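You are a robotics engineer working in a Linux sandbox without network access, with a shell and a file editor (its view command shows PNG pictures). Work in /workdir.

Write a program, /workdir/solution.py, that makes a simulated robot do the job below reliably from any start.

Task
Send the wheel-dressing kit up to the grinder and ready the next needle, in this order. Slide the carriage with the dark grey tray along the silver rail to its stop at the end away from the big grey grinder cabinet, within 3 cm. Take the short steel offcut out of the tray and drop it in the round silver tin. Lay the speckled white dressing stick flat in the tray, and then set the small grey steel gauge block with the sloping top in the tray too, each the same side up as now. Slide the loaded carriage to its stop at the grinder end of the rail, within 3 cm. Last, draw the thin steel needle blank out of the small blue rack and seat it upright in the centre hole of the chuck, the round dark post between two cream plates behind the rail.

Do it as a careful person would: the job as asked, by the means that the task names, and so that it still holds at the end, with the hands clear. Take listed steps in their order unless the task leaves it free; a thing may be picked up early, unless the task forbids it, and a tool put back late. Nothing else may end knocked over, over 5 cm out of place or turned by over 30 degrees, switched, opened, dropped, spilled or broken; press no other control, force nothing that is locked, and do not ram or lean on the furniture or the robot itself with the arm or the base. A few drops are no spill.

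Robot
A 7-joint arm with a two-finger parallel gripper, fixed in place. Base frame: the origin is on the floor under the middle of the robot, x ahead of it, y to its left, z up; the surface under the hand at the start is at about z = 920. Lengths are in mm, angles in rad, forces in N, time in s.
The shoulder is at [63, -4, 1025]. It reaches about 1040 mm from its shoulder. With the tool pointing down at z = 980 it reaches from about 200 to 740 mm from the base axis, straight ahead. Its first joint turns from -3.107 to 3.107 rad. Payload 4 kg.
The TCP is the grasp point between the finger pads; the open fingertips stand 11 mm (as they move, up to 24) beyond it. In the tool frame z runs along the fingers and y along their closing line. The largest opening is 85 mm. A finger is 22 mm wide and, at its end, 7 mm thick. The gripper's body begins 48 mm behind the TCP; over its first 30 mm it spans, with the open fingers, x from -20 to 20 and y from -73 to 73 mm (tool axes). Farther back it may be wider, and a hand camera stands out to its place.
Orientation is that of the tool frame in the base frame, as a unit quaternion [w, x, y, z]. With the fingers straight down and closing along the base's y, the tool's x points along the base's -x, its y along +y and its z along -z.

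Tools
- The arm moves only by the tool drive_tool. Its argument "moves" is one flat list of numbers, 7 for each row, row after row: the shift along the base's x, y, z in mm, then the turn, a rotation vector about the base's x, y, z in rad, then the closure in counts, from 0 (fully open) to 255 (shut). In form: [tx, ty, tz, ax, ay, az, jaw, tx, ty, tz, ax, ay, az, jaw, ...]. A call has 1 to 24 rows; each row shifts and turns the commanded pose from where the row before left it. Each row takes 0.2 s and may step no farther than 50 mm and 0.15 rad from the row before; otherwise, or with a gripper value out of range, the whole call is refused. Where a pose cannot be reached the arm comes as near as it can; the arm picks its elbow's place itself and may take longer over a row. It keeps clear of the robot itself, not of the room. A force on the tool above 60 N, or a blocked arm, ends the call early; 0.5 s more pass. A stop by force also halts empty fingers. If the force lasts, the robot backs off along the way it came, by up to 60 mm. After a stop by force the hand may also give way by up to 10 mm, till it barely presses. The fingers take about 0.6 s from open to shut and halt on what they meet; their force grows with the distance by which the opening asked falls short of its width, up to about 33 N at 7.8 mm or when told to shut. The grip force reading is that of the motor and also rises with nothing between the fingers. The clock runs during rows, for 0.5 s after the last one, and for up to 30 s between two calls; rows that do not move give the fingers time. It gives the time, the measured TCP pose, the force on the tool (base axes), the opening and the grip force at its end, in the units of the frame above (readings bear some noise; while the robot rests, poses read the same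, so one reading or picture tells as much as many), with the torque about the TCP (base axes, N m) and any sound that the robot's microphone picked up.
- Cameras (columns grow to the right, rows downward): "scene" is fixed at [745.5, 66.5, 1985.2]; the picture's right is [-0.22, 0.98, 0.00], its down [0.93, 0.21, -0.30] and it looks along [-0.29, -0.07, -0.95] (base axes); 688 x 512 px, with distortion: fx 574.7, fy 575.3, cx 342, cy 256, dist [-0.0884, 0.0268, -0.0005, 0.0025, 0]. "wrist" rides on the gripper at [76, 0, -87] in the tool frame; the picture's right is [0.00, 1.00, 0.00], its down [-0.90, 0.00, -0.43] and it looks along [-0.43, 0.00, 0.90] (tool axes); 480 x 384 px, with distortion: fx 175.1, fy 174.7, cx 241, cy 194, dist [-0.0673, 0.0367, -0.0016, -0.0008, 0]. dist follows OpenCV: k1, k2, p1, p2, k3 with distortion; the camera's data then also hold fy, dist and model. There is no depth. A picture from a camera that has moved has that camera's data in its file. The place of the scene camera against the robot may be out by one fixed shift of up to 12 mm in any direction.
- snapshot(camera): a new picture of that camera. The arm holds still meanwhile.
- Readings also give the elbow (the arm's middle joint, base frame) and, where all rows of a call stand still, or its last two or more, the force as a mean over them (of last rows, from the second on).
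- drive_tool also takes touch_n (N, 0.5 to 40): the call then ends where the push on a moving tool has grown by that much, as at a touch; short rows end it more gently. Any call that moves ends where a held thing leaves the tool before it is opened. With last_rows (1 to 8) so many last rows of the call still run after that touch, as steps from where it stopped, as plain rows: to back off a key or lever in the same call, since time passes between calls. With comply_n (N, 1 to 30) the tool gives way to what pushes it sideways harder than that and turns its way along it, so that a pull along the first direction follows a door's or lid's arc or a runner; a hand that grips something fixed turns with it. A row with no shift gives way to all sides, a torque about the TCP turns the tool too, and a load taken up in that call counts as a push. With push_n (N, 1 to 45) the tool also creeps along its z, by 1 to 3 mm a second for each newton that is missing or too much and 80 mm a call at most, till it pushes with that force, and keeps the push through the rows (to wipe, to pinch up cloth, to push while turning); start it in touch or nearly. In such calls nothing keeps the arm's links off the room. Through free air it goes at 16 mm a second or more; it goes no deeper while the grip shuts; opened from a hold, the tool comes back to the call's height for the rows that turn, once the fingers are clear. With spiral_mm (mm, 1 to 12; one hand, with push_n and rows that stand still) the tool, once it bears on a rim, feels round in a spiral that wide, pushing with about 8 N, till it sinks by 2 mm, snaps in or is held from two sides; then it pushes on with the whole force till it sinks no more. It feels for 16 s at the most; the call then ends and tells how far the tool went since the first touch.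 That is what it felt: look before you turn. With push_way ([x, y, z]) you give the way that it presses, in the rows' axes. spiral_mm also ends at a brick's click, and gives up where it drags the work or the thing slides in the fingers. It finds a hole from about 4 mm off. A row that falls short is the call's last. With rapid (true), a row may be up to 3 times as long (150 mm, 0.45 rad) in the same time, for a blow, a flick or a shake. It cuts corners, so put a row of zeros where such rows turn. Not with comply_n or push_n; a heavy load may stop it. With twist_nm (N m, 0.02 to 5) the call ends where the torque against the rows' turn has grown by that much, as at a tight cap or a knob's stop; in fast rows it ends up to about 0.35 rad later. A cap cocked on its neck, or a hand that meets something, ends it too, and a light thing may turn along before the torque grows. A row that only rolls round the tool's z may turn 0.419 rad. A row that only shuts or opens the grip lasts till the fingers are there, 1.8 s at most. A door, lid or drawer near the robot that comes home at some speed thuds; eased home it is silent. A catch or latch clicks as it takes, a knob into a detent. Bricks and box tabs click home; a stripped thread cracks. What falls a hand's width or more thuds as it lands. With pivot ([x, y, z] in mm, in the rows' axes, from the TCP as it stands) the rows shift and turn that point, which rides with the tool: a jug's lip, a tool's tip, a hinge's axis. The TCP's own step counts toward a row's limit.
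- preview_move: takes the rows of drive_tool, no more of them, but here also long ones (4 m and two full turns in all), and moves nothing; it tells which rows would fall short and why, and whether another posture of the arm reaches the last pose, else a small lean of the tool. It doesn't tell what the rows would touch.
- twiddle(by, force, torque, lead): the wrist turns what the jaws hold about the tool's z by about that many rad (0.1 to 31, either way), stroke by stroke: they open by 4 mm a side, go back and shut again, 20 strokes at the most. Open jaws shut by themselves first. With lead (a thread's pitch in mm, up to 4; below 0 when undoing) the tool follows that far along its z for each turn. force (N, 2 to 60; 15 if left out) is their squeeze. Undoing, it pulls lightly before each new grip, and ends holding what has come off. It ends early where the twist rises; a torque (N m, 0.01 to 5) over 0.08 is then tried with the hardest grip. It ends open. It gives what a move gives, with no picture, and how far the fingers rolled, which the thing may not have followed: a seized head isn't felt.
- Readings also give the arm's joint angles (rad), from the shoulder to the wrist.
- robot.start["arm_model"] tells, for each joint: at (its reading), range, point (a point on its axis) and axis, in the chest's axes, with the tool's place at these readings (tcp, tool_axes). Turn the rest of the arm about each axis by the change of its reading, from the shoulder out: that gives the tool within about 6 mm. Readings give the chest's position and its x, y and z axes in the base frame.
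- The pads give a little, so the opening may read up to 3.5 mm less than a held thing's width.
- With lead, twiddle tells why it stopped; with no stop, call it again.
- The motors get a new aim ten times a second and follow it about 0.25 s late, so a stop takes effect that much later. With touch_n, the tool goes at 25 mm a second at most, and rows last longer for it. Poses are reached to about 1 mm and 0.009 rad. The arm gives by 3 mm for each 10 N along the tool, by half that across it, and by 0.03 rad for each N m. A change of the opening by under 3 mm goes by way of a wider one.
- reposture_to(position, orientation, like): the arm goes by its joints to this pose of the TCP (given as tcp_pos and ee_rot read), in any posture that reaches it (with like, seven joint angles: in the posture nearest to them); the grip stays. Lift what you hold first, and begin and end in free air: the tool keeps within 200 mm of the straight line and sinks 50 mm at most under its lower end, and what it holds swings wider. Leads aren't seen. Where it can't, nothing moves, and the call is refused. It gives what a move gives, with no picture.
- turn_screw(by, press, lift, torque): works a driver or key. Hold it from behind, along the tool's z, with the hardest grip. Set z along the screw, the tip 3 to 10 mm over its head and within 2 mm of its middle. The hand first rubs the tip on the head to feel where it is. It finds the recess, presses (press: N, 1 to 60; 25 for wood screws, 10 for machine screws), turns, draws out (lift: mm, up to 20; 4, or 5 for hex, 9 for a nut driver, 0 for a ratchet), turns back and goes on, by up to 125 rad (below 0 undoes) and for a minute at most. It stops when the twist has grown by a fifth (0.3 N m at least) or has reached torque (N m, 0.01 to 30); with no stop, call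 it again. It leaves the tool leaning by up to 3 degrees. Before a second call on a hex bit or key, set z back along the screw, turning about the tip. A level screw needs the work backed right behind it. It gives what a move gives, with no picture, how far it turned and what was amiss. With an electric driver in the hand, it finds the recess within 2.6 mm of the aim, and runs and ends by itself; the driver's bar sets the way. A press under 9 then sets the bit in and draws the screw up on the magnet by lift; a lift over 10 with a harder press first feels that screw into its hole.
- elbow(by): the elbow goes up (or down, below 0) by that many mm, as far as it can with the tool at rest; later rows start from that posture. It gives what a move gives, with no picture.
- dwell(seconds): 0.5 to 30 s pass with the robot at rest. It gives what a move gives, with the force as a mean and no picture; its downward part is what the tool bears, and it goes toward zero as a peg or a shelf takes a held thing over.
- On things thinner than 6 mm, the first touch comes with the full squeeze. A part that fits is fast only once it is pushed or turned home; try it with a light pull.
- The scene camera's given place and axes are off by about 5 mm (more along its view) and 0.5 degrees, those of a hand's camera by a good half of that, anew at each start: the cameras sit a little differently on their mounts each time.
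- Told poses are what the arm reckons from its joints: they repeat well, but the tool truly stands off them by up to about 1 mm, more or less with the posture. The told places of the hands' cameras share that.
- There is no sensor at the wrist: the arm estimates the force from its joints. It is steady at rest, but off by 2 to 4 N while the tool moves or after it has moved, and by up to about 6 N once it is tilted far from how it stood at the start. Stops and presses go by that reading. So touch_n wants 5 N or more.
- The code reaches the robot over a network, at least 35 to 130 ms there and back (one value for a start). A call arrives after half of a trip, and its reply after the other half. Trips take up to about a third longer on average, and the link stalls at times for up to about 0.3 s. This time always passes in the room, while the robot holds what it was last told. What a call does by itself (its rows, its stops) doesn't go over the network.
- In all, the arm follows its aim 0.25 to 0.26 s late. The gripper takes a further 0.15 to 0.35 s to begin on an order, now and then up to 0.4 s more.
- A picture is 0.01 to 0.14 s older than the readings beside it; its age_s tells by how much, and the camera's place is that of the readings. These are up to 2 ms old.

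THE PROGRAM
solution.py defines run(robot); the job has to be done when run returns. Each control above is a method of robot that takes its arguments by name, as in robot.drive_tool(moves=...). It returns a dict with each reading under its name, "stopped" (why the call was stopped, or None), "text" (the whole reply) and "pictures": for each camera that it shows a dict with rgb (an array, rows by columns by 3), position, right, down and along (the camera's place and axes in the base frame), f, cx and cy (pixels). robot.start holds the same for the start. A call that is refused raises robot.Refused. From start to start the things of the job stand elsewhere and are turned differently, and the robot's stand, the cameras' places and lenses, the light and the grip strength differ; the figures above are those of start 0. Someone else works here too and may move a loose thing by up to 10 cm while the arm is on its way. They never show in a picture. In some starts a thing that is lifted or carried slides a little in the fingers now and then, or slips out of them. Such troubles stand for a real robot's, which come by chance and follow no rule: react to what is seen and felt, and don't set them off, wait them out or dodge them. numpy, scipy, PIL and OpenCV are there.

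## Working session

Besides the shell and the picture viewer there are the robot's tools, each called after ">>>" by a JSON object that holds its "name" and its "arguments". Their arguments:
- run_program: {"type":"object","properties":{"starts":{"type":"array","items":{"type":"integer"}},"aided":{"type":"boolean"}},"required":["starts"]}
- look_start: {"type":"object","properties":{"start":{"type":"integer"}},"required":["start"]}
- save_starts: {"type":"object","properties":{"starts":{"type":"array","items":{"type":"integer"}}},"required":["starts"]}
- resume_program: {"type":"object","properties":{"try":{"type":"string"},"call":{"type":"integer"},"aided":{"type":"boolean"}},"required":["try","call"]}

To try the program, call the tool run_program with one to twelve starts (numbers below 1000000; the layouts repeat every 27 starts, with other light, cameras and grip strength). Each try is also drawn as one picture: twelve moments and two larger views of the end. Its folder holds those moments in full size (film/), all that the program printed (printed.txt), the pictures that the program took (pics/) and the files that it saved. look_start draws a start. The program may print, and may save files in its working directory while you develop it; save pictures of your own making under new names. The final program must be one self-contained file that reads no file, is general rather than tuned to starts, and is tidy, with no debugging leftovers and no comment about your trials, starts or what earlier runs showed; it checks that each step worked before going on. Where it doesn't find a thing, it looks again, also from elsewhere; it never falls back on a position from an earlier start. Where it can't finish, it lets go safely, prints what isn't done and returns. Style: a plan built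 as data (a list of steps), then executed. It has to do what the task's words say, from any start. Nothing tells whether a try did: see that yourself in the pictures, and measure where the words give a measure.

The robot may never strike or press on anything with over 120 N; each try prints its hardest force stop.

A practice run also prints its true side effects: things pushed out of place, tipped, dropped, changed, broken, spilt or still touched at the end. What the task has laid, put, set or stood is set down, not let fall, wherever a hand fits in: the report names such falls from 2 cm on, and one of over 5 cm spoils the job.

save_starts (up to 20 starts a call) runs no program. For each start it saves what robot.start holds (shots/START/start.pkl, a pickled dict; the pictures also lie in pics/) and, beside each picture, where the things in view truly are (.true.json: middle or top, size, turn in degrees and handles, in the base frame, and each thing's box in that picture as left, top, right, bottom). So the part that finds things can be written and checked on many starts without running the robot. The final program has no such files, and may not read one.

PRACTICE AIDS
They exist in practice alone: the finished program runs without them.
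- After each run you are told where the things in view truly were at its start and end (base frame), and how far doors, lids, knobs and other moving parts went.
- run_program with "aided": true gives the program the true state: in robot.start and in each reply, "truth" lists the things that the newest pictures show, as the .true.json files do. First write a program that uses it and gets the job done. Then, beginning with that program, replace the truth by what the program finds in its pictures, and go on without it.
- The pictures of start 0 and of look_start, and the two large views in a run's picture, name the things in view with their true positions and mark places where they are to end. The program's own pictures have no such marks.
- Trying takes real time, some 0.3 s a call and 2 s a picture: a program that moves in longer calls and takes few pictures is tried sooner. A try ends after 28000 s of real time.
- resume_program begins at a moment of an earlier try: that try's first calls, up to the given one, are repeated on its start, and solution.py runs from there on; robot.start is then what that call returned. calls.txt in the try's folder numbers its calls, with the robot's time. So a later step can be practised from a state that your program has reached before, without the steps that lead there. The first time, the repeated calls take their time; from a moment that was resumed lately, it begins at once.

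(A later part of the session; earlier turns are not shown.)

>>> {"name": "run_program", "arguments": {"starts": [2024,2025,2026,2027,2028,2029,2030,2031,2032,2033,2034,2035]}}

```text
start 2024: the program ran to its end; ended at 337 s after 137 calls; force stops 0; side effects: none; picture: runs/044_start2024/film.png
truly, at the start (base frame, mm): shuttle carriage middle [633.0, -100.0, 978.0], slid to 250.0 (shut 0.0, open 600.0); steel offcut middle [630.0, -120.0, 986.0], turned 0.0 degrees; scrap tin middle [410.0, -234.0, 945.0], turned 116.0 degrees; white dressing stick middle [540.0, 386.0, 932.0], turned 70.0 degrees; shuttle tray top [631.0, -100.0, 984.0], turned -90.0 degrees; angle gauge block middle [432.0, 252.0, 932.0], turned 3.0 degrees; needle blank middle [416.0, 56.0, 986.0], turned -90.0 degrees; index chuck bore top [735.0, 167.0, 1000.0], turned -90.0 degrees; start button middle [213.0, -378.0, 1220.0], slid to -0.0 (shut 0.0, open 4.0); speed switch middle [215.0, -373.0, 1100.0], turned to 0.0 degrees (shut 0.0, open 90.0); mode switch middle [215.0, -373.0, 1000.0], turned to 0.0 degrees (shut 0.0, open 90.0); blue needle rack middle [450.0, 58.0, 942.0], turned 0.0 degrees
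truly, at the end (base frame, mm): shuttle carriage middle [633.0, -350.0, 978.0], slid to -0.0 (shut 0.0, open 600.0); steel offcut middle [415.0, -233.0, 927.0], turned -91.0 degrees; scrap tin middle [410.0, -234.0, 945.0], turned 116.0 degrees; white dressing stick middle [611.0, -329.0, 996.0], turned -90.0 degrees; shuttle tray top [631.0, -350.0, 984.0], turned -90.0 degrees; angle gauge block middle [642.0, -430.0, 996.0], turned -90.0 degrees; needle blank middle [735.0, 167.0, 1059.0], turned -85.0 degrees; index chuck bore top [735.0, 167.0, 1000.0], turned -90.0 degrees; blue needle rack middle [450.0, 57.0, 942.0], turned 0.0 degrees; index chuck middle [735.0, 167.0, 1006.0], turned to 0.0 degrees (shut 0.0, open 240.0); needle pallet middle [760.0, -21.0, 1176.0], turned -91.0 degrees; needle pallet middle [760.0, -22.0, 1135.0], turned -90.0 degrees; needle pallet middle [761.0, -23.0, 1155.0], turned -90.0 degrees; needle pallet middle [761.0, -22.0, 1196.0], turned -90.0 degrees; needle pallet middle [761.0, -21.0, 1114.0], turned -91.0 degrees; needle pallet middle [760.0, -23.0, 1094.0], turned -90.0 degrees
truly, parts that move: shuttle carriage slides from 0 (shut) to 600 (open) mm: 250 at the start, -0 to 600 on the way, -0 at the end; start button slides from 0 (shut) to 4 (open) mm: -0 at the start, -0 to -0 on the way, -0 at the end; speed switch turns from 0 (shut) to 90 (open) degrees: 0 at the start, 0 to 0 on the way, 0 at the end; mode switch turns from 0 (shut) to 90 (open) degrees: 0 at the start, 0 to 0 on the way, 0 at the end; reset button slides from 0 (shut) to 4 (open) mm: -0 at the start, -0 to -0 on the way, -0 at the end; coolant switch turns from 0 (shut) to 90 (open) degrees: 0 at the start, 0 to 0 on the way, 0 at the end;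 index chuck turns from 0 (shut) to 240 (open) degrees: 0 at the start, 0 to 0 on the way, 0 at the end; white index wheel turns from 0 (shut) to 240 (open) degrees: 0 at the start, 0 to 0 on the way, 0 at the end
Done: look over the bench
Done: slide the carriage to its stop away from the grinder
Done: drop the offcut in the tin
Done: lay the dressing stick in the tray
Done: set the gauge block in the tray
Done: slide the carriage to its stop at the grinder
Done: seat the needle in the chuck
Done: take the hand away

start 2025: the program ran to its end; ended at 931 s after 315 calls; force stops 0; side effects: none; picture: runs/044_start2025/film.png
truly, at the start (base frame, mm): shuttle carriage middle [633.0, -150.0, 978.0], slid to 250.0 (shut 0.0, open 600.0); steel offcut middle [630.0, -170.0, 986.0], turned 0.0 degrees; scrap tin middle [359.0, -264.0, 945.0], turned -109.0 degrees; white dressing stick middle [429.0, 349.0, 932.0], turned -175.0 degrees; shuttle tray top [631.0, -150.0, 984.0], turned -90.0 degrees; angle gauge block middle [420.0, 100.0, 932.0], turned -128.0 degrees; needle blank middle [416.0, 6.0, 986.0], turned -90.0 degrees; index chuck bore top [735.0, 117.0, 1000.0], turned -90.0 degrees; blue needle rack middle [450.0, 8.0, 942.0], turned 0.0 degrees; white index wheel middle [704.0, 318.0, 975.0], turned to 0.0 degrees (shut 0.0, open 240.0); banded card pack middle [452.0, 595.0, 957.0], turned -90.0 degrees; card holder middle [450.0, 595.0, 950.0], turned -90.0 degrees; index chuck middle [735.0, 117.0, 1006.0], turned to 0.0 degrees (shut 0.0, open 240.0)
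truly, at the end (base frame, mm): shuttle carriage middle [633.0, -400.0, 978.0], slid to -0.0 (shut 0.0, open 600.0); steel offcut middle [363.0, -265.0, 927.0], turned -91.0 degrees; scrap tin middle [359.0, -264.0, 945.0], turned -109.0 degrees; white dressing stick middle [611.0, -377.0, 996.0], turned 90.0 degrees; shuttle tray top [631.0, -400.0, 984.0], turned -90.0 degrees; angle gauge block middle [644.0, -479.0, 996.0], turned 90.0 degrees; needle blank middle [733.0, 117.0, 1059.0], turned -82.0 degrees; index chuck bore top [735.0, 117.0, 1000.0], turned -90.0 degrees; blue needle rack middle [451.0, 8.0, 942.0], turned 0.0 degrees; index chuck middle [735.0, 117.0, 1006.0], turned to 0.0 degrees (shut 0.0, open 240.0); needle pallet middle [760.0, -71.0, 1176.0], turned -91.0 degrees; needle pallet middle [760.0, -72.0, 1135.0], turned -90.0 degrees; needle pallet middle [761.0, -73.0, 1155.0], turned -90.0 degrees; needle pallet middle [761.0, -72.0, 1196.0], turned -90.0 degrees; needle pallet middle [761.0, -71.0, 1114.0], turned -91.0 degrees; needle pallet middle [760.0, -73.0, 1094.0], turned -90.0 degrees
truly, parts that move: shuttle carriage slides from 0 (shut) to 600 (open) mm: 250 at the start, -0 to 600 on the way, -0 at the end; white index wheel turns from 0 (shut) to 240 (open) degrees: 0 at the start, 0 to 0 on the way, 0 at the end; index chuck turns from 0 (shut) to 240 (open) degrees: 0 at the start, 0 to 0 on the way, 0 at the end; speed switch turns from 0 (shut) to 90 (open) degrees: 0 at the start, 0 to 0 on the way, 0 at the end; start button slides from 0 (shut) to 4 (open) mm: -0 at the start, -0 to -0 on the way, -0 at the end; mode switch turns from 0 (shut) to 90 (open) degrees: 0 at the start, 0 to 0 on the way, 0 at the end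; coolant switch turns from 0 (shut) to 90 (open) degrees: 0 at the start, 0 to 0 on the way, 0 at the end; stop button slides from 0 (shut) to 4 (open) mm: -0 at the start, -0 to -0 on the way, -0 at the end
Done: look over the bench
Done: slide the carriage to its stop away from the grinder
Done: drop the offcut in the tin
Done: lay the dressing stick in the tray
set the gauge block in the tray: the gauge block is nowhere to be seen
set the gauge block in the tray: the gauge block is nowhere to be seen
set the gauge block in the tray: the gauge block is nowhere to be seen
Done: set the gauge block in the tray
Done: slide the carriage to its stop at the grinder
Done: seat the needle in the chuck
Done: take the hand away

start 2026: the program ran to its end; ended at 393 s after 164 calls; force stops 0; side effects: none; picture: runs/044_start2026/film.png
truly, at the start (base frame, mm): shuttle carriage middle [533.0, -150.0, 978.0], slid to 250.0 (shut 0.0, open 600.0); steel offcut middle [530.0, -170.0, 986.0], turned 0.0 degrees; scrap tin middle [324.0, -78.0, 945.0], turned 114.0 degrees; white dressing stick middle [293.0, 183.0, 932.0], turned 98.0 degrees; shuttle tray top [531.0, -150.0, 984.0], turned -90.0 degrees; angle gauge block middle [457.0, 426.0, 932.0], turned 3.0 degrees; needle blank middle [349.0, 48.0, 986.0], turned -90.0 degrees; index chuck bore top [635.0, 117.0, 1000.0], turned -90.0 degrees; blue needle rack middle [383.0, 50.0, 942.0], turned 0.0 degrees; index chuck middle [635.0, 117.0, 1006.0], turned to 0.0 degrees (shut 0.0, open 240.0); needle pallet middle [660.0, -71.0, 1176.0], turned -91.0 degrees; needle pallet middle [661.0, -72.0, 1196.0], turned -90.0 degrees; needle pallet middle [661.0, -73.0, 1155.0], turned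 -90.0 degrees; needle pallet middle [660.0, -72.0, 1135.0], turned -90.0 degrees; needle pallet middle [661.0, -71.0, 1114.0], turned -91.0 degrees; needle pallet middle [660.0, -73.0, 1094.0], turned -90.0 degrees
truly, at the end (base frame, mm): shuttle carriage middle [533.0, -400.0, 978.0], slid to -0.0 (shut 0.0, open 600.0); steel offcut middle [326.0, -76.0, 927.0], turned -90.0 degrees; scrap tin middle [324.0, -78.0, 945.0], turned 114.0 degrees; white dressing stick middle [510.0, -379.0, 996.0], turned 90.0 degrees; shuttle tray top [531.0, -400.0, 984.0], turned -90.0 degrees; angle gauge block middle [554.0, -469.0, 996.0], turned 0.0 degrees; needle blank middle [634.0, 118.0, 1059.0], turned -89.0 degrees; index chuck bore top [635.0, 117.0, 1000.0], turned -90.0 degrees; blue needle rack middle [384.0, 50.0, 942.0], turned -1.0 degrees; index chuck middle [635.0, 117.0, 1006.0], turned to 0.0 degrees (shut 0.0, open 240.0); needle pallet middle [660.0, -71.0, 1176.0], turned -91.0 degrees; needle pallet middle [660.0, -72.0, 1135.0], turned -90.0 degrees; needle pallet middle [661.0, -73.0, 1155.0], turned -90.0 degrees; needle pallet middle [661.0, -72.0, 1196.0], turned -90.0 degrees; needle pallet middle [661.0, -71.0, 1114.0], turned -91.0 degrees; needle pallet middle [660.0, -73.0, 1094.0], turned -90.0 degrees
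truly, parts that move: shuttle carriage slides from 0 (shut) to 600 (open) mm: 250 at the start, -0 to 600 on the way, -0 at the end; index chuck turns from 0 (shut) to 240 (open) degrees: 0 at the start, 0 to 0 on the way, 0 at the end; speed switch turns from 0 (shut) to 90 (open) degrees: 0 at the start, 0 to 0 on the way, 0 at the end; white index wheel turns from 0 (shut) to 240 (open) degrees: 0 at the start, 0 to 0 on the way, 0 at the end; mode switch turns from 0 (shut) to 90 (open) degrees: 0 at the start, 0 to 0 on the way, 0 at the end; start button slides from 0 (shut) to 4 (open) mm: -0 at the start, -0 to -0 on the way, -0 at the end; coolant switch turns from 0 (shut) to 90 (open) degrees: 0 at the start, 0 to 0 on the way, 0 at the end
Done: look over the bench
Done: slide the carriage to its stop away from the grinder
Done: drop the offcut in the tin
Done: lay the dressing stick in the tray
set the gauge block in the tray: the gauge block slipped out of the fingers
Done: set the gauge block in the tray
Done: slide the carriage to its stop at the grinder
Done: seat the needle in the chuck
Done: take the hand away

start 2027: the program ran to its end; ended at 309 s after 133 calls; force stops 0; side effects: none; picture: runs/044_start2027/film.png
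truly, at the start (base frame, mm): shuttle carriage middle [583.0, -100.0, 978.0], slid to 250.0 (shut 0.0, open 600.0); steel offcut middle [580.0, -120.0, 986.0], turned 0.0 degrees; scrap tin middle [451.0, -137.0, 945.0], turned 16.0 degrees; white dressing stick middle [444.0, 212.0, 932.0], turned -108.0 degrees; shuttle tray top [581.0, -100.0, 984.0], turned -90.0 degrees; angle gauge block middle [428.0, 393.0, 932.0], turned -85.0 degrees; needle blank middle [366.0, 62.0, 986.0], turned -90.0 degrees; index chuck bore top [685.0, 167.0, 1000.0], turned -90.0 degrees; blue needle rack middle [400.0, 64.0, 942.0], turned 0.0 degrees; white index wheel middle [654.0, 368.0, 975.0], turned to 0.0 degrees (shut 0.0, open 240.0); index chuck middle [685.0, 167.0, 1006.0], turned to 0.0 degrees (shut 0.0, open 240.0); banded card pack middle [402.0, 645.0, 957.0], turned -90.0 degrees; card holder middle [400.0, 645.0, 950.0], turned -90.0 degrees
truly, at the end (base frame, mm): shuttle carriage middle [583.0, -350.0, 978.0], slid to -0.0 (shut 0.0, open 600.0); steel offcut middle [455.0, -136.0, 927.0], turned -90.0 degrees; scrap tin middle [451.0, -137.0, 945.0], turned 16.0 degrees; white dressing stick middle [563.0, -328.0, 996.0], turned -90.0 degrees; shuttle tray top [581.0, -350.0, 984.0], turned -90.0 degrees; angle gauge block middle [595.0, -430.0, 996.0], turned -90.0 degrees; needle blank middle [687.0, 165.0, 1059.0], turned -86.0 degrees; index chuck bore top [685.0, 167.0, 1000.0], turned -90.0 degrees; blue needle rack middle [400.0, 63.0, 942.0], turned 1.0 degrees; index chuck middle [685.0, 167.0, 1006.0], turned to 0.0 degrees (shut 0.0, open 240.0); needle pallet middle [710.0, -21.0, 1176.0], turned -91.0 degrees; needle pallet middle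 [710.0, -22.0, 1135.0], turned -90.0 degrees; needle pallet middle [711.0, -23.0, 1155.0], turned -90.0 degrees; needle pallet middle [711.0, -22.0, 1196.0], turned -90.0 degrees; needle pallet middle [711.0, -21.0, 1114.0], turned -91.0 degrees; needle pallet middle [710.0, -23.0, 1094.0], turned -90.0 degrees
truly, parts that move: shuttle carriage slides from 0 (shut) to 600 (open) mm: 250 at the start, -0 to 600 on the way, -0 at the end; white index wheel turns from 0 (shut) to 240 (open) degrees: 0 at the start, 0 to 0 on the way, 0 at the end; index chuck turns from 0 (shut) to 240 (open) degrees: 0 at the start, 0 to 0 on the way, 0 at the end; speed switch turns from 0 (shut) to 90 (open) degrees: 0 at the start, 0 to 0 on the way, 0 at the end; mode switch turns from 0 (shut) to 90 (open) degrees: 0 at the start, 0 to 0 on the way, 0 at the end
Done: look over the bench
Done: slide the carriage to its stop away from the grinder
Done: drop the offcut in the tin
Done: lay the dressing stick in the tray
Done: set the gauge block in the tray
Done: slide the carriage to its stop at the grinder
Done: seat the needle in the chuck
Done: take the hand away

start 2028: the program ran to its end; ended at 412 s after 169 calls; force stops 0; side effects: none; picture: runs/044_start2028/film.png
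truly, at the start (base frame, mm): shuttle carriage middle [583.0, -100.0, 978.0], slid to 250.0 (shut 0.0, open 600.0); steel offcut middle [580.0, -120.0, 986.0], turned 0.0 degrees; scrap tin middle [320.0, -244.0, 945.0], turned 57.0 degrees; white dressing stick middle [372.0, 202.0, 932.0], turned 155.0 degrees; shuttle tray top [581.0, -100.0, 984.0], turned -90.0 degrees; angle gauge block middle [356.0, 412.0, 932.0], turned -156.0 degrees; needle blank middle [366.0, 59.0, 986.0], turned -90.0 degrees; index chuck bore top [685.0, 167.0, 1000.0], turned -90.0 degrees; blue needle rack middle [400.0, 61.0, 942.0], turned 0.0 degrees; index chuck middle [685.0, 167.0, 1006.0], turned to 0.0 degrees (shut 0.0, open 240.0); needle pallet middle [710.0, -21.0, 1176.0], turned -91.0 degrees; needle pallet middle [711.0, -22.0, 1196.0], turned -90.0 degrees; needle pallet middle [711.0, -23.0, 1155.0], turned -90.0 degrees; needle pallet middle [710.0, -22.0, 1135.0], turned -90.0 degrees; needle pallet middle [711.0, -21.0, 1114.0], turned -91.0 degrees; needle pallet middle [710.0, -23.0, 1094.0], turned -90.0 degrees
truly, at the end (base frame, mm): shuttle carriage middle [583.0, -350.0, 978.0], slid to -0.0 (shut 0.0, open 600.0); steel offcut middle [321.0, -244.0, 927.0], turned -90.0 degrees; scrap tin middle [320.0, -244.0, 945.0], turned 57.0 degrees; white dressing stick middle [560.0, -327.0, 996.0], turned 90.0 degrees; shuttle tray top [581.0, -350.0, 984.0], turned -90.0 degrees; angle gauge block middle [589.0, -429.0, 996.0], turned 90.0 degrees; needle blank middle [685.0, 166.0, 1059.0], turned -87.0 degrees; index chuck bore top [685.0, 167.0, 1000.0], turned -90.0 degrees; blue needle rack middle [400.0, 61.0, 942.0], turned 0.0 degrees; index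 chuck middle [685.0, 167.0, 1006.0], turned to 0.0 degrees (shut 0.0, open 240.0); needle pallet middle [710.0, -21.0, 1176.0], turned -91.0 degrees; needle pallet middle [710.0, -22.0, 1135.0], turned -90.0 degrees; needle pallet middle [711.0, -23.0, 1155.0], turned -90.0 degrees; needle pallet middle [711.0, -22.0, 1196.0], turned -90.0 degrees; needle pallet middle [711.0, -21.0, 1114.0], turned -91.0 degrees; needle pallet middle [710.0, -23.0, 1094.0], turned -90.0 degrees
truly, parts that move: shuttle carriage slides from 0 (shut) to 600 (open) mm: 250 at the start, -0 to 600 on the way, -0 at the end; index chuck turns from 0 (shut) to 240 (open) degrees: 0 at the start, 0 to 0 on the way, 0 at the end; white index wheel turns from 0 (shut) to 240 (open) degrees: 0 at the start, 0 to 0 on the way, 0 at the end; speed switch turns from 0 (shut) to 90 (open) degrees: 0 at the start, 0 to 0 on the way, 0 at the end; mode switch turns from 0 (shut) to 90 (open) degrees: 0 at the start, 0 to 0 on the way, 0 at the end; start button slides from 0 (shut) to 4 (open) mm: -0 at the start, -0 to -0 on the way, -0 at the end; coolant switch turns from 0 (shut) to 90 (open) degrees: 0 at the start, 0 to 0 on the way, 0 at the end; lamp switch turns from 0 (shut) to 90 (open) degrees: 90 at the start, 90 to 90 on the way, 90 at the end
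Done: look over the bench
Done: slide the carriage to its stop away from the grinder
Done: drop the offcut in the tin
lay the dressing stick in the tray: the dressing stick slipped out of the fingers
lay the dressing stick in the tray: the dressing stick slipped out of the fingers
Done: lay the dressing stick in the tray
Done: set the gauge block in the tray
Done: slide the carriage to its stop at the grinder
Done: seat the needle in the chuck
Done: take the hand away

start 2029: the program ran to its end; ended at 403 s after 184 calls; force stops 0; side effects: none; picture: runs/044_start2029/film.png
truly, at the start (base frame, mm): shuttle carriage middle [583.0, -100.0, 978.0], slid to 250.0 (shut 0.0, open 600.0); steel offcut middle [580.0, -120.0, 986.0], turned 0.0 degrees; scrap tin middle [426.0, -40.0, 945.0], turned 10.0 degrees; white dressing stick middle [307.0, 295.0, 932.0], turned -92.0 degrees; shuttle tray top [581.0, -100.0, 984.0], turned -90.0 degrees; angle gauge block middle [477.0, 345.0, 932.0], turned -85.0 degrees; needle blank middle [366.0, 52.0, 986.0], turned -90.0 degrees; index chuck bore top [685.0, 167.0, 1000.0], turned -90.0 degrees; blue needle rack middle [400.0, 54.0, 942.0], turned 0.0 degrees; index chuck middle [685.0, 167.0, 1006.0], turned to 0.0 degrees (shut 0.0, open 240.0); needle pallet middle [710.0, -21.0, 1176.0], turned -91.0 degrees; needle pallet middle [711.0, -22.0, 1196.0], turned -90.0 degrees; needle pallet middle [711.0, -23.0, 1155.0], turned -90.0 degrees; needle pallet middle [710.0, -22.0, 1135.0], turned -90.0 degrees; needle pallet middle [711.0, -21.0, 1114.0], turned -91.0 degrees; needle pallet middle [710.0, -23.0, 1094.0], turned -90.0 degrees
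truly, at the end (base frame, mm): shuttle carriage middle [583.0, -350.0, 978.0], slid to -0.0 (shut 0.0, open 600.0); steel offcut middle [426.0, -38.0, 927.0], turned -89.0 degrees; scrap tin middle [426.0, -40.0, 945.0], turned 10.0 degrees; white dressing stick middle [561.0, -327.0, 996.0], turned -90.0 degrees; shuttle tray top [581.0, -350.0, 984.0], turned -90.0 degrees; angle gauge block middle [590.0, -429.0, 996.0], turned -90.0 degrees; needle blank middle [683.0, 166.0, 1059.0], turned -88.0 degrees; index chuck bore top [685.0, 167.0, 1000.0], turned -90.0 degrees; blue needle rack middle [400.0, 54.0, 942.0], turned 0.0 degrees; index chuck middle [685.0, 167.0, 1006.0], turned to 0.0 degrees (shut 0.0, open 240.0); needle pallet middle [710.0, -21.0, 1176.0], turned -91.0 degrees; needle pallet middle [710.0, -22.0, 1135.0], turned -90.0 degrees; needle pallet middle [711.0, -23.0, 1155.0], turned -90.0 degrees; needle pallet middle [711.0, -22.0, 1196.0], turned -90.0 degrees; needle pallet middle [711.0, -21.0, 1114.0], turned -91.0 degrees; needle pallet middle [710.0, -23.0, 1094.0], turned -90.0 degrees
truly, parts that move: shuttle carriage slides from 0 (shut) to 600 (open) mm: 250 at the start, -0 to 600 on the way, -0 at the end; index chuck turns from 0 (shut) to 240 (open) degrees: 0 at the start, 0 to 0 on the way, 0 at the end; white index wheel turns from 0 (shut) to 240 (open) degrees: 0 at the start, 0 to 0 on the way, 0 at the end; speed switch turns from 0 (shut) to 90 (open) degrees: 0 at the start, 0 to 0 on the way, 0 at the end; mode switch turns from 0 (shut) to 90 (open) degrees: 0 at the start, 0 to 0 on the way, 0 at the end; start button slides from 0 (shut) to 4 (open) mm: -0 at the start, -0 to -0 on the way, -0 at the end
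Done: look over the bench
Done: slide the carriage to its stop away from the grinder
drop the offcut in the tin: the offcut slipped out of the fingers
Done: drop the offcut in the tin
Done: lay the dressing stick in the tray
Done: set the gauge block in the tray
Done: slide the carriage to its stop at the grinder
Done: seat the needle in the chuck
Done: take the hand away

start 2030: the program ran to its end; ended at 329 s after 139 calls; force stops 0; side effects: none; picture: runs/044_start2030/film.png
truly, at the start (base frame, mm): shuttle carriage middle [583.0, -100.0, 978.0], slid to 250.0 (shut 0.0, open 600.0); steel offcut middle [580.0, -120.0, 986.0], turned 0.0 degrees; scrap tin middle [400.0, -89.0, 945.0], turned -78.0 degrees; white dressing stick middle [496.0, 375.0, 932.0], turned 99.0 degrees; shuttle tray top [581.0, -100.0, 984.0], turned -90.0 degrees; angle gauge block middle [363.0, 308.0, 932.0], turned -178.0 degrees; needle blank middle [406.0, 98.0, 986.0], turned -90.0 degrees; index chuck bore top [685.0, 167.0, 1000.0], turned -90.0 degrees; blue needle rack middle [440.0, 100.0, 942.0], turned 0.0 degrees; needle pallet middle [710.0, -21.0, 1176.0], turned -91.0 degrees; needle pallet middle [711.0, -22.0, 1196.0], turned -90.0 degrees; needle pallet middle [711.0, -23.0, 1155.0], turned -90.0 degrees; needle pallet middle [710.0, -22.0, 1135.0], turned -90.0 degrees; needle pallet middle [711.0, -21.0, 1114.0], turned -91.0 degrees; needle pallet middle [710.0, -23.0, 1094.0], turned -90.0 degrees; needle pallet middle [711.0, -22.0, 1073.0], turned -90.0 degrees
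truly, at the end (base frame, mm): shuttle carriage middle [583.0, -350.0, 978.0], slid to -0.0 (shut 0.0, open 600.0); steel offcut middle [403.0, -88.0, 927.0], turned -90.0 degrees; scrap tin middle [400.0, -89.0, 945.0], turned -78.0 degrees; white dressing stick middle [560.0, -326.0, 996.0], turned -90.0 degrees; shuttle tray top [581.0, -350.0, 984.0], turned -90.0 degrees; angle gauge block middle [592.0, -428.0, 996.0], turned 90.0 degrees; needle blank middle [684.0, 167.0, 1059.0], turned -91.0 degrees; index chuck bore top [685.0, 167.0, 1000.0], turned -90.0 degrees; blue needle rack middle [440.0, 100.0, 942.0], turned 0.0 degrees; index chuck middle [685.0, 167.0, 1006.0], turned to 0.0 degrees (shut 0.0, open 240.0); needle pallet middle [710.0, -21.0, 1176.0], turned -91.0 degrees; needle pallet middle [710.0, -22.0, 1135.0], turned -90.0 degrees; needle pallet middle [711.0, -23.0, 1155.0], turned -90.0 degrees; needle pallet middle [711.0, -22.0, 1196.0], turned -90.0 degrees; needle pallet middle [711.0, -21.0, 1114.0], turned -91.0 degrees; needle pallet middle [710.0, -23.0, 1094.0], turned -90.0 degrees
truly, parts that move: shuttle carriage slides from 0 (shut) to 600 (open) mm: 250 at the start, -0 to 600 on the way, -0 at the end; index chuck turns from 0 (shut) to 240 (open) degrees: 0 at the start, 0 to 0 on the way, 0 at the end; white index wheel turns from 0 (shut) to 240 (open) degrees: 0 at the start, 0 to 0 on the way, 0 at the end; speed switch turns from 0 (shut) to 90 (open) degrees: 0 at the start, 0 to 0 on the way, 0 at the end; mode switch turns from 0 (shut) to 90 (open) degrees: 0 at the start, 0 to 0 on the way, 0 at the end; coolant switch turns from 0 (shut) to 90 (open) degrees: 0 at the start, 0 to 0 on the way, 0 at the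 end
Done: look over the bench
Done: slide the carriage to its stop away from the grinder
Done: drop the offcut in the tin
Done: lay the dressing stick in the tray
Done: set the gauge block in the tray
Done: slide the carriage to its stop at the grinder
Done: seat the needle in the chuck
Done: take the hand away

start 2031: the program ran to its end; ended at 313 s after 138 calls; force stops 0; side effects: none; picture: runs/044_start2031/film.png
truly, at the start (base frame, mm): shuttle carriage middle [583.0, -150.0, 978.0], slid to 250.0 (shut 0.0, open 600.0); steel offcut middle [580.0, -170.0, 986.0], turned 0.0 degrees; scrap tin middle [351.0, -3.0, 945.0], turned 104.0 degrees; white dressing stick middle [346.0, 313.0, 932.0], turned -160.0 degrees; shuttle tray top [581.0, -150.0, 984.0], turned -90.0 degrees; angle gauge block middle [469.0, 544.0, 932.0], turned 119.0 degrees; needle blank middle [366.0, 109.0, 986.0], turned -90.0 degrees; index chuck bore top [685.0, 117.0, 1000.0], turned -90.0 degrees; blue needle rack middle [400.0, 111.0, 942.0], turned 0.0 degrees; white index wheel middle [654.0, 318.0, 975.0], turned to 0.0 degrees (shut 0.0, open 240.0); banded card pack middle [402.0, 595.0, 957.0], turned -90.0 degrees; index chuck middle [685.0, 117.0, 1006.0], turned to 0.0 degrees (shut 0.0, open 240.0); card holder middle [400.0, 595.0, 950.0], turned -90.0 degrees
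truly, at the end (base frame, mm): shuttle carriage middle [583.0, -400.0, 978.0], slid to -0.0 (shut 0.0, open 600.0); steel offcut middle [353.0, -4.0, 927.0], turned -88.0 degrees; scrap tin middle [351.0, -3.0, 945.0], turned 104.0 degrees; white dressing stick middle [561.0, -376.0, 996.0], turned 90.0 degrees; shuttle tray top [581.0, -400.0, 984.0], turned -90.0 degrees; angle gauge block middle [589.0, -478.0, 996.0], turned 90.0 degrees; needle blank middle [683.0, 116.0, 1059.0], turned -100.0 degrees; index chuck bore top [685.0, 117.0, 1000.0], turned -90.0 degrees; blue needle rack middle [400.0, 111.0, 942.0], turned 0.0 degrees; index chuck middle [685.0, 117.0, 1006.0], turned to 0.0 degrees (shut 0.0, open 240.0); needle pallet middle [710.0, -71.0, 1176.0], turned -91.0 degrees; needle pallet middle [710.0, -72.0, 1135.0], turned -90.0 degrees; needle pallet middle [711.0, -73.0, 1155.0], turned -90.0 degrees; needle pallet middle [711.0, -72.0, 1196.0], turned -90.0 degrees; needle pallet middle [711.0, -71.0, 1114.0], turned -91.0 degrees; needle pallet middle [710.0, -73.0, 1094.0], turned -90.0 degrees
truly, parts that move: shuttle carriage slides from 0 (shut) to 600 (open) mm: 250 at the start, -0 to 600 on the way, -0 at the end; white index wheel turns from 0 (shut) to 240 (open) degrees: 0 at the start, 0 to 0 on the way, 0 at the end; index chuck turns from 0 (shut) to 240 (open) degrees: 0 at the start, 0 to 0 on the way, 0 at the end; speed switch turns from 0 (shut) to 90 (open) degrees: 0 at the start, 0 to 0 on the way, 0 at the end; coolant switch turns from 0 (shut) to 90 (open) degrees: 0 at the start, 0 to 0 on the way, 0 at the end; mode switch turns from 0 (shut) to 90 (open) degrees: 0 at the start, 0 to 0 on the way, 0 at the end
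Done: look over the bench
Done: slide the carriage to its stop away from the grinder
Done: drop the offcut in the tin
Done: lay the dressing stick in the tray
Done: set the gauge block in the tray
Done: slide the carriage to its stop at the grinder
Done: seat the needle in the chuck
Done: take the hand away

start 2032: the program ran to its end; ended at 332 s after 141 calls; force stops 0; side effects: none; picture: runs/044_start2032/film.png
truly, at the start (base frame, mm): shuttle carriage middle [533.0, -100.0, 978.0], slid to 250.0 (shut 0.0, open 600.0); steel offcut middle [530.0, -120.0, 986.0], turned 0.0 degrees; scrap tin middle [395.0, 33.0, 945.0], turned -84.0 degrees; white dressing stick middle [379.0, 335.0, 932.0], turned 39.0 degrees; shuttle tray top [531.0, -100.0, 984.0], turned -90.0 degrees; angle gauge block middle [283.0, 193.0, 932.0], turned 167.0 degrees; index chuck bore top [635.0, 167.0, 1000.0], turned -90.0 degrees; blue needle rack middle [350.0, 126.0, 942.0], turned 0.0 degrees; needle pallet middle [660.0, -21.0, 1176.0], turned -91.0 degrees; needle pallet middle [661.0, -22.0, 1196.0], turned -90.0 degrees; needle pallet middle [661.0, -23.0, 1155.0], turned -90.0 degrees; needle pallet middle [660.0, -22.0, 1135.0], turned -90.0 degrees; index chuck middle [635.0, 167.0, 1006.0], turned to 0.0 degrees (shut 0.0, open 240.0); needle pallet middle [661.0, -21.0, 1114.0], turned -91.0 degrees; needle pallet middle [660.0, -23.0, 1094.0], turned -90.0 degrees; needle pallet middle [661.0, -22.0, 1073.0], turned -90.0 degrees
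truly, at the end (base frame, mm): shuttle carriage middle [533.0, -350.0, 978.0], slid to -0.0 (shut 0.0, open 600.0); steel offcut middle [397.0, 34.0, 927.0], turned -89.0 degrees; scrap tin middle [395.0, 33.0, 945.0], turned -84.0 degrees; white dressing stick middle [509.0, -326.0, 996.0], turned 90.0 degrees; shuttle tray top [531.0, -350.0, 984.0], turned -90.0 degrees; angle gauge block middle [540.0, -428.0, 996.0], turned 90.0 degrees; needle blank middle [634.0, 167.0, 1059.0], turned -103.0 degrees; index chuck bore top [635.0, 167.0, 1000.0], turned -90.0 degrees; blue needle rack middle [351.0, 127.0, 942.0], turned -1.0 degrees; index chuck middle [635.0, 167.0, 1006.0], turned to 0.0 degrees (shut 0.0, open 240.0); needle pallet middle [660.0, -21.0, 1176.0], turned -91.0 degrees; needle pallet middle [660.0, -22.0, 1135.0], turned -90.0 degrees; needle pallet middle [661.0, -23.0, 1155.0], turned -90.0 degrees; needle pallet middle [661.0, -22.0, 1196.0], turned -90.0 degrees; needle pallet middle [661.0, -21.0, 1114.0], turned -91.0 degrees; needle pallet middle [660.0, -23.0, 1094.0], turned -90.0 degrees
truly, parts that move: shuttle carriage slides from 0 (shut) to 600 (open) mm: 250 at the start, -0 to 600 on the way, -0 at the end; index chuck turns from 0 (shut) to 240 (open) degrees: 0 at the start, 0 to 0 on the way, 0 at the end; white index wheel turns from 0 (shut) to 240 (open) degrees: 0 at the start, 0 to 0 on the way, 0 at the end; speed switch turns from 0 (shut) to 90 (open) degrees: 0 at the start, 0 to 0 on the way, 0 at the end; mode switch turns from 0 (shut) to 90 (open) degrees: 0 at the start, 0 to 0 on the way, 0 at the end
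Done: look over the bench
Done: slide the carriage to its stop away from the grinder
Done: drop the offcut in the tin
Done: lay the dressing stick in the tray
Done: set the gauge block in the tray
Done: slide the carriage to its stop at the grinder
Done: seat the needle in the chuck
Done: take the hand away

start 2033: the program ran to its end; ended at 482 s after 248 calls; force stops 0; side effects: none; picture: runs/044_start2033/film.png
truly, at the start (base frame, mm): shuttle carriage middle [583.0, -50.0, 978.0], slid to 250.0 (shut 0.0, open 600.0); steel offcut middle [580.0, -70.0, 986.0], turned 0.0 degrees; scrap tin middle [313.0, 128.0, 945.0], turned -175.0 degrees; white dressing stick middle [403.0, 329.0, 932.0], turned 146.0 degrees; shuttle tray top [581.0, -50.0, 984.0], turned -90.0 degrees; angle gauge block middle [442.0, 491.0, 932.0], turned 11.0 degrees; needle blank middle [410.0, 148.0, 986.0], turned -90.0 degrees; index chuck bore top [685.0, 217.0, 1000.0], turned -90.0 degrees; blue needle rack middle [444.0, 150.0, 942.0], turned 0.0 degrees; needle pallet middle [710.0, 29.0, 1176.0], turned -90.0 degrees; needle pallet middle [711.0, 28.0, 1196.0], turned -90.0 degrees; needle pallet middle [711.0, 27.0, 1155.0], turned -89.0 degrees; needle pallet middle [710.0, 28.0, 1135.0], turned -90.0 degrees; index chuck middle [685.0, 217.0, 1006.0], turned to 0.0 degrees (shut 0.0, open 240.0); needle pallet middle [711.0, 29.0, 1114.0], turned -91.0 degrees; needle pallet middle [710.0, 27.0, 1094.0], turned -90.0 degrees
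truly, at the end (base frame, mm): shuttle carriage middle [583.0, -300.0, 978.0], slid to -0.0 (shut 0.0, open 600.0); steel offcut middle [312.0, 128.0, 927.0], turned 73.0 degrees; scrap tin middle [313.0, 128.0, 945.0], turned -176.0 degrees; white dressing stick middle [562.0, -277.0, 996.0], turned 90.0 degrees; shuttle tray top [581.0, -300.0, 984.0], turned -90.0 degrees; angle gauge block middle [592.0, -382.0, 996.0], turned -90.0 degrees; needle blank middle [683.0, 217.0, 1059.0], turned -91.0 degrees; index chuck bore top [685.0, 217.0, 1000.0], turned -90.0 degrees; blue needle rack middle [445.0, 150.0, 942.0], turned 0.0 degrees; index chuck middle [685.0, 217.0, 1006.0], turned to 0.0 degrees (shut 0.0, open 240.0); needle pallet middle [710.0, 29.0, 1176.0], turned -90.0 degrees; needle pallet middle [710.0, 28.0, 1135.0], turned -90.0 degrees; needle pallet middle [711.0, 27.0, 1155.0], turned -89.0 degrees; needle pallet middle [711.0, 28.0, 1196.0], turned -90.0 degrees; needle pallet middle [711.0, 29.0, 1114.0], turned -91.0 degrees; needle pallet middle [710.0, 27.0, 1094.0], turned -90.0 degrees
truly, parts that move: shuttle carriage slides from 0 (shut) to 600 (open) mm: 250 at the start, -0 to 600 on the way, -0 at the end; index chuck turns from 0 (shut) to 240 (open) degrees: 0 at the start, 0 to 0 on the way, 0 at the end; white index wheel turns from 0 (shut) to 240 (open) degrees: 0 at the start, 0 to 0 on the way, 0 at the end; speed switch turns from 0 (shut) to 90 (open) degrees: 0 at the start, 0 to 0 on the way, 0 at the end; mode switch turns from 0 (shut) to 90 (open) degrees: 0 at the start, 0 to 0 on the way, 0 at the end; start button slides from 0 (shut) to 4 (open) mm: -0 at the start, -0 to -0 on the way, -0 at the end
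Done: look over the bench
Done: slide the carriage to its stop away from the grinder
drop the offcut in the tin: the offcut slipped out of the fingers
drop the offcut in the tin: the offcut slipped out of the fingers
drop the offcut in the tin: the offcut slipped out of the fingers
Done: drop the offcut in the tin
Done: lay the dressing stick in the tray
Done: set the gauge block in the tray
Done: slide the carriage to its stop at the grinder
Done: seat the needle in the chuck
Done: take the hand away

start 2034: the program ran to its end; ended at 355 s after 149 calls; force stops 0; side effects: none; picture: runs/044_start2034/film.png
truly, at the start (base frame, mm): shuttle carriage middle [533.0, -100.0, 978.0], slid to 250.0 (shut 0.0, open 600.0); steel offcut middle [530.0, -120.0, 986.0], turned 0.0 degrees; scrap tin middle [265.0, -173.0, 945.0], turned 16.0 degrees; white dressing stick middle [312.0, 68.0, 932.0], turned -6.0 degrees; shuttle tray top [531.0, -100.0, 984.0], turned -90.0 degrees; angle gauge block middle [388.0, 436.0, 932.0], turned 81.0 degrees; needle blank middle [316.0, 139.0, 986.0], turned -90.0 degrees; index chuck bore top [635.0, 167.0, 1000.0], turned -90.0 degrees; blue needle rack middle [350.0, 141.0, 942.0], turned 0.0 degrees; needle pallet middle [660.0, -21.0, 1176.0], turned -91.0 degrees; needle pallet middle [661.0, -22.0, 1196.0], turned -90.0 degrees; needle pallet middle [661.0, -23.0, 1155.0], turned -90.0 degrees; needle pallet middle [660.0, -22.0, 1135.0], turned -90.0 degrees; needle pallet middle [661.0, -21.0, 1114.0], turned -91.0 degrees; needle pallet middle [660.0, -23.0, 1094.0], turned -90.0 degrees; needle pallet middle [661.0, -22.0, 1073.0], turned -90.0 degrees
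truly, at the end (base frame, mm): shuttle carriage middle [533.0, -350.0, 978.0], slid to -0.0 (shut 0.0, open 600.0); steel offcut middle [269.0, -174.0, 927.0], turned -90.0 degrees; scrap tin middle [265.0, -173.0, 945.0], turned 16.0 degrees; white dressing stick middle [511.0, -326.0, 996.0], turned 89.0 degrees; shuttle tray top [531.0, -350.0, 984.0], turned -90.0 degrees; angle gauge block middle [543.0, -429.0, 996.0], turned 90.0 degrees; needle blank middle [634.0, 165.0, 1059.0], turned -104.0 degrees; index chuck bore top [635.0, 167.0, 1000.0], turned -90.0 degrees; blue needle rack middle [350.0, 141.0, 942.0], turned 0.0 degrees; index chuck middle [635.0, 167.0, 1006.0], turned to 0.0 degrees (shut 0.0, open 240.0); needle pallet middle [660.0, -21.0, 1176.0], turned -91.0 degrees; needle pallet middle [660.0, -22.0, 1135.0], turned -90.0 degrees; needle pallet middle [661.0, -23.0, 1155.0], turned -90.0 degrees; needle pallet middle [661.0, -22.0, 1196.0], turned -90.0 degrees; needle pallet middle [661.0, -21.0, 1114.0], turned -91.0 degrees; needle pallet middle [660.0, -23.0, 1094.0], turned -90.0 degrees
truly, parts that move: shuttle carriage slides from 0 (shut) to 600 (open) mm: 250 at the start, -0 to 600 on the way, -0 at the end; index chuck turns from 0 (shut) to 240 (open) degrees: 0 at the start, 0 to 0 on the way, 0 at the end; white index wheel turns from 0 (shut) to 240 (open) degrees: 0 at the start, 0 to 0 on the way, 0 at the end; speed switch turns from 0 (shut) to 90 (open) degrees: 0 at the start, 0 to 0 on the way, 0 at the end; mode switch turns from 0 (shut) to 90 (open) degrees: 0 at the start, 0 to 0 on the way, 0 at the end; start button slides from 0 (shut) to 4 (open) mm: -0 at the start, -0 to -0 on the way, -0 at the end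; coolant switch turns from 0 (shut) to 90 (open) degrees: 0 at the start, 0 to 0 on the way, 0 at the end; lamp switch turns from 0 (shut) to 90 (open) degrees: 90 at the start, 90 to 90 on the way, 90 at the end
Done: look over the bench
Done: slide the carriage to its stop away from the grinder
Done: drop the offcut in the tin
Done: lay the dressing stick in the tray
Done: set the gauge block in the tray
Done: slide the carriage to its stop at the grinder
Done: seat the needle in the chuck
Done: take the hand away

start 2035: the program ran to its end; ended at 451 s after 234 calls; force stops 0; side effects: none; picture: runs/044_start2035/film.png
truly, at the start (base frame, mm): shuttle carriage middle [533.0, -100.0, 978.0], slid to 250.0 (shut 0.0, open 600.0); steel offcut middle [530.0, -120.0, 986.0], turned 0.0 degrees; scrap tin middle [265.0, 30.0, 945.0], turned -64.0 degrees; white dressing stick middle [362.0, 284.0, 932.0], turned 90.0 degrees; shuttle tray top [531.0, -100.0, 984.0], turned -90.0 degrees; angle gauge block middle [431.0, 249.0, 932.0], turned -142.0 degrees; needle blank middle [316.0, 157.0, 986.0], turned -90.0 degrees; index chuck bore top [635.0, 167.0, 1000.0], turned -90.0 degrees; blue needle rack middle [350.0, 159.0, 942.0], turned 0.0 degrees; index chuck middle [635.0, 167.0, 1006.0], turned to 0.0 degrees (shut 0.0, open 240.0); needle pallet middle [660.0, -21.0, 1176.0], turned -91.0 degrees; needle pallet middle [661.0, -22.0, 1196.0], turned -90.0 degrees; needle pallet middle [661.0, -23.0, 1155.0], turned -90.0 degrees; needle pallet middle [660.0, -22.0, 1135.0], turned -90.0 degrees; needle pallet middle [661.0, -21.0, 1114.0], turned -91.0 degrees; needle pallet middle [660.0, -23.0, 1094.0], turned -90.0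 degrees
truly, at the end (base frame, mm): shuttle carriage middle [533.0, -350.0, 978.0], slid to -0.0 (shut 0.0, open 600.0); steel offcut middle [299.0, -40.0, 927.0], turned 90.0 degrees; scrap tin middle [299.0, -39.0, 945.0], turned -59.0 degrees; white dressing stick middle [509.0, -323.0, 996.0], turned 90.0 degrees; shuttle tray top [531.0, -350.0, 984.0], turned -90.0 degrees; angle gauge block middle [523.0, -433.0, 996.0], turned -90.0 degrees; needle blank middle [633.0, 166.0, 1059.0], turned -106.0 degrees; index chuck bore top [635.0, 167.0, 1000.0], turned -90.0 degrees; blue needle rack middle [351.0, 159.0, 942.0], turned 0.0 degrees; index chuck middle [635.0, 167.0, 1006.0], turned to 0.0 degrees (shut 0.0, open 240.0); needle pallet middle [660.0, -21.0, 1176.0], turned -91.0 degrees; needle pallet middle [660.0, -22.0, 1135.0], turned -90.0 degrees; needle pallet middle [661.0, -23.0, 1155.0], turned -90.0 degrees; needle pallet middle [661.0, -22.0, 1196.0], turned -90.0 degrees; needle pallet middle [661.0, -21.0, 1114.0], turned -91.0 degrees; white index wheel middle [604.0, 368.0, 975.0], turned to 0.0 degrees (shut 0.0, open 240.0)
truly, parts that move: shuttle carriage slides from 0 (shut) to 600 (open) mm: 250 at the start, -0 to 600 on the way, -0 at the end; index chuck turns from 0 (shut) to 240 (open) degrees: 0 at the start, 0 to 0 on the way, 0 at the end; white index wheel turns from 0 (shut) to 240 (open) degrees: 0 at the start, 0 to 0 on the way, 0 at the end; speed switch turns from 0 (shut) to 90 (open) degrees: 0 at the start, 0 to 0 on the way, 0 at the end; coolant switch turns from 0 (shut) to 90 (open) degrees: 0 at the start, 0 to 0 on the way, 0 at the end; lamp switch turns from 0 (shut) to 90 (open) degrees: 90 at the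 start, 90 to 90 on the way, 90 at the end; mode switch turns from 0 (shut) to 90 (open) degrees: 0 at the start, 0 to 0 on the way, 0 at the end
Done: look over the bench
Done: slide the carriage to its stop away from the grinder
drop the offcut in the tin: the offcut slipped out of the fingers
drop the offcut in the tin: the offcut slipped out of the fingers
Done: drop the offcut in the tin
Done: lay the dressing stick in the tray
Done: set the gauge block in the tray
Done: slide the carriage to its stop at the grinder
Done: seat the needle in the chuck
Done: take the hand away
```

```bash
cd /workdir && ls && cmp solution.py lib.py && wc -l solution.py && cat runs/044_start2025/printed.txt | head -80 && ls runs/044_start2025/pics
```

```text
bad.pkl
base_x.py
build.py
ctx.sh
dev_band.py
dev_cramp.py
dev_drag.py
dev_drop.py
dev_drop2.py
dev_glare.py
dev_l3.py
dev_l5.py
dev_log.py
dev_needle.py
dev_press.py
dev_swing.py
dev_tip.py
dev_truth.py
dv.py
e1.py
e2.py
e3.py
e4.py
e5.py
e6.py
e7.py
e8.py
ed.py
geo.py
holes.py
holes2.py
kin.py
lg.sh
lib.py
mont.py
o1.txt
o2.txt
pics
ps.py
res.py
runs
seat.py
sh.py
shots
slips.py
solution.py
src
src_031
src_039
src_043
start0
t1.py
t10.py
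t11.py
t12.py
t13.py
t14.py
t15.py
t16.py
t17.py
t18.py
t19.py
t2.py
t20.py
t21.py
t22.py
t23.py
t24.py
t25.py
t26.py
t27.py
t28.py
t29.py
t3.py
t30.py
t31.py
t4.py
t5.py
t6.py
t7.py
t8.py
t9.py
tab.py
tidy.py
tri.py
v
zoom.py
1871 solution.py
Done: look over the bench
Done: slide the carriage to its stop away from the grinder
Done: drop the offcut in the tin
Done: lay the dressing stick in the tray
set the gauge block in the tray: the gauge block is nowhere to be seen
set the gauge block in the tray: the gauge block is nowhere to be seen
set the gauge block in the tray: the gauge block is nowhere to be seen
Done: set the gauge block in the tray
Done: slide the carriage to its stop at the grinder
Done: seat the needle in the chuck
Done: take the hand away
000_scene.json
000_scene.png
000_wrist.json
000_wrist.png
004_wrist.json
004_wrist.png
005_scene.json
005_scene.png
007_wrist.json
007_wrist.png
010_wrist.json
010_wrist.png
013_wrist.json
013_wrist.png
015_wrist.json
015_wrist.png
018_wrist.json
018_wrist.png
031_wrist.json
031_wrist.png
034_wrist.json
034_wrist.png
038_wrist.json
038_wrist.png
043_wrist.json
043_wrist.png
057_wrist.json
057_wrist.png
063_wrist.json
063_wrist.png
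065_wrist.json
065_wrist.png
068_wrist.json
068_wrist.png
072_wrist.json
072_wrist.png
085_wrist.json
085_wrist.png
088_wrist.json
088_wrist.png
091_wrist.json
091_wrist.png
093_wrist.json
093_wrist.png
096_wrist.json
096_wrist.png
099_wrist.json
099_wrist.png
113_wrist.json
113_wrist.png
115_wrist.json
115_wrist.png
118_wrist.json
118_wrist.png
120_wrist.json
120_wrist.png
121_scene.json
121_scene.png
123_wrist.json
123_wrist.png
126_wrist.json
126_wrist.png
128_wrist.json
128_wrist.png
131_wrist.json
131_wrist.png
133_wrist.json
133_wrist.png
136_wrist.json
136_wrist.png
138_wrist.json
138_wrist.png
140_wrist.json
140_wrist.png
143_wrist.json
143_wrist.png
145_wrist.json
145_wrist.png
147_wrist.json
147_wrist.png
150_wrist.json
150_wrist.png
152_wrist.json
152_wrist.png
153_scene.json
153_scene.png
155_wrist.json
155_wrist.png
158_wrist.json
158_wrist.png
160_wrist.json
160_wrist.png
162_wrist.json
162_wrist.png
164_wrist.json
164_wrist.png
167_wrist.json
167_wrist.png
169_wrist.json
169_wrist.png
171_wrist.json
171_wrist.png
174_wrist.json
174_wrist.png
176_wrist.json
176_wrist.png
178_wrist.json
178_wrist.png
181_wrist.json
181_wrist.png
183_wrist.json
183_wrist.png
185_wrist.json
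185_wrist.png
187_wrist.json
187_wrist.png
190_wrist.json
190_wrist.png
192_wrist.json
192_wrist.png
194_wrist.json
194_wrist.png
196_wrist.json
196_wrist.png
198_wrist.json
198_wrist.png
200_wrist.json
200_wrist.png
201_scene.json
201_scene.png
203_wrist.json
203_wrist.png
205_wrist.json
205_wrist.png
207_wrist.json
207_wrist.png
210_wrist.json
210_wrist.png
212_wrist.json
212_wrist.png
214_wrist.json
214_wrist.png
216_wrist.json
216_wrist.png
219_wrist.json
219_wrist.png
221_wrist.json
221_wrist.png
223_wrist.json
223_wrist.png
225_wrist.json
225_wrist.png
228_wrist.json
228_wrist.png
230_wrist.json
230_wrist.png
232_wrist.json
232_wrist.png
234_wrist.json
234_wrist.png
237_wrist.json
237_wrist.png
239_wrist.json
239_wrist.png
242_wrist.json
242_wrist.png
250_scene.json
250_scene.png
253_wrist.json
253_wrist.png
257_wrist.json
257_wrist.png
259_wrist.json
259_wrist.png
264_wrist.json
264_wrist.png
276_wrist.json
276_wrist.png
287_wrist.json
287_wrist.png
288_scene.json
288_scene.png
290_wrist.json
290_wrist.png
293_wrist.json
293_wrist.png
305_wrist.json
305_wrist.png
307_wrist.json
307_wrist.png
318_wrist.json
318_wrist.png
320_wrist.json
320_wrist.png
322_wrist.json
322_wrist.png
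324_wrist.json
324_wrist.png
326_wrist.json
326_wrist.png
328_wrist.json
328_wrist.png
332_wrist.json
332_wrist.png
337_wrist.json
337_wrist.png
341_wrist.json
341_wrist.png
345_wrist.json
345_wrist.png
355_wrist.json
355_wrist.png
357_wrist.json
357_wrist.png
359_wrist.json
359_wrist.png
```

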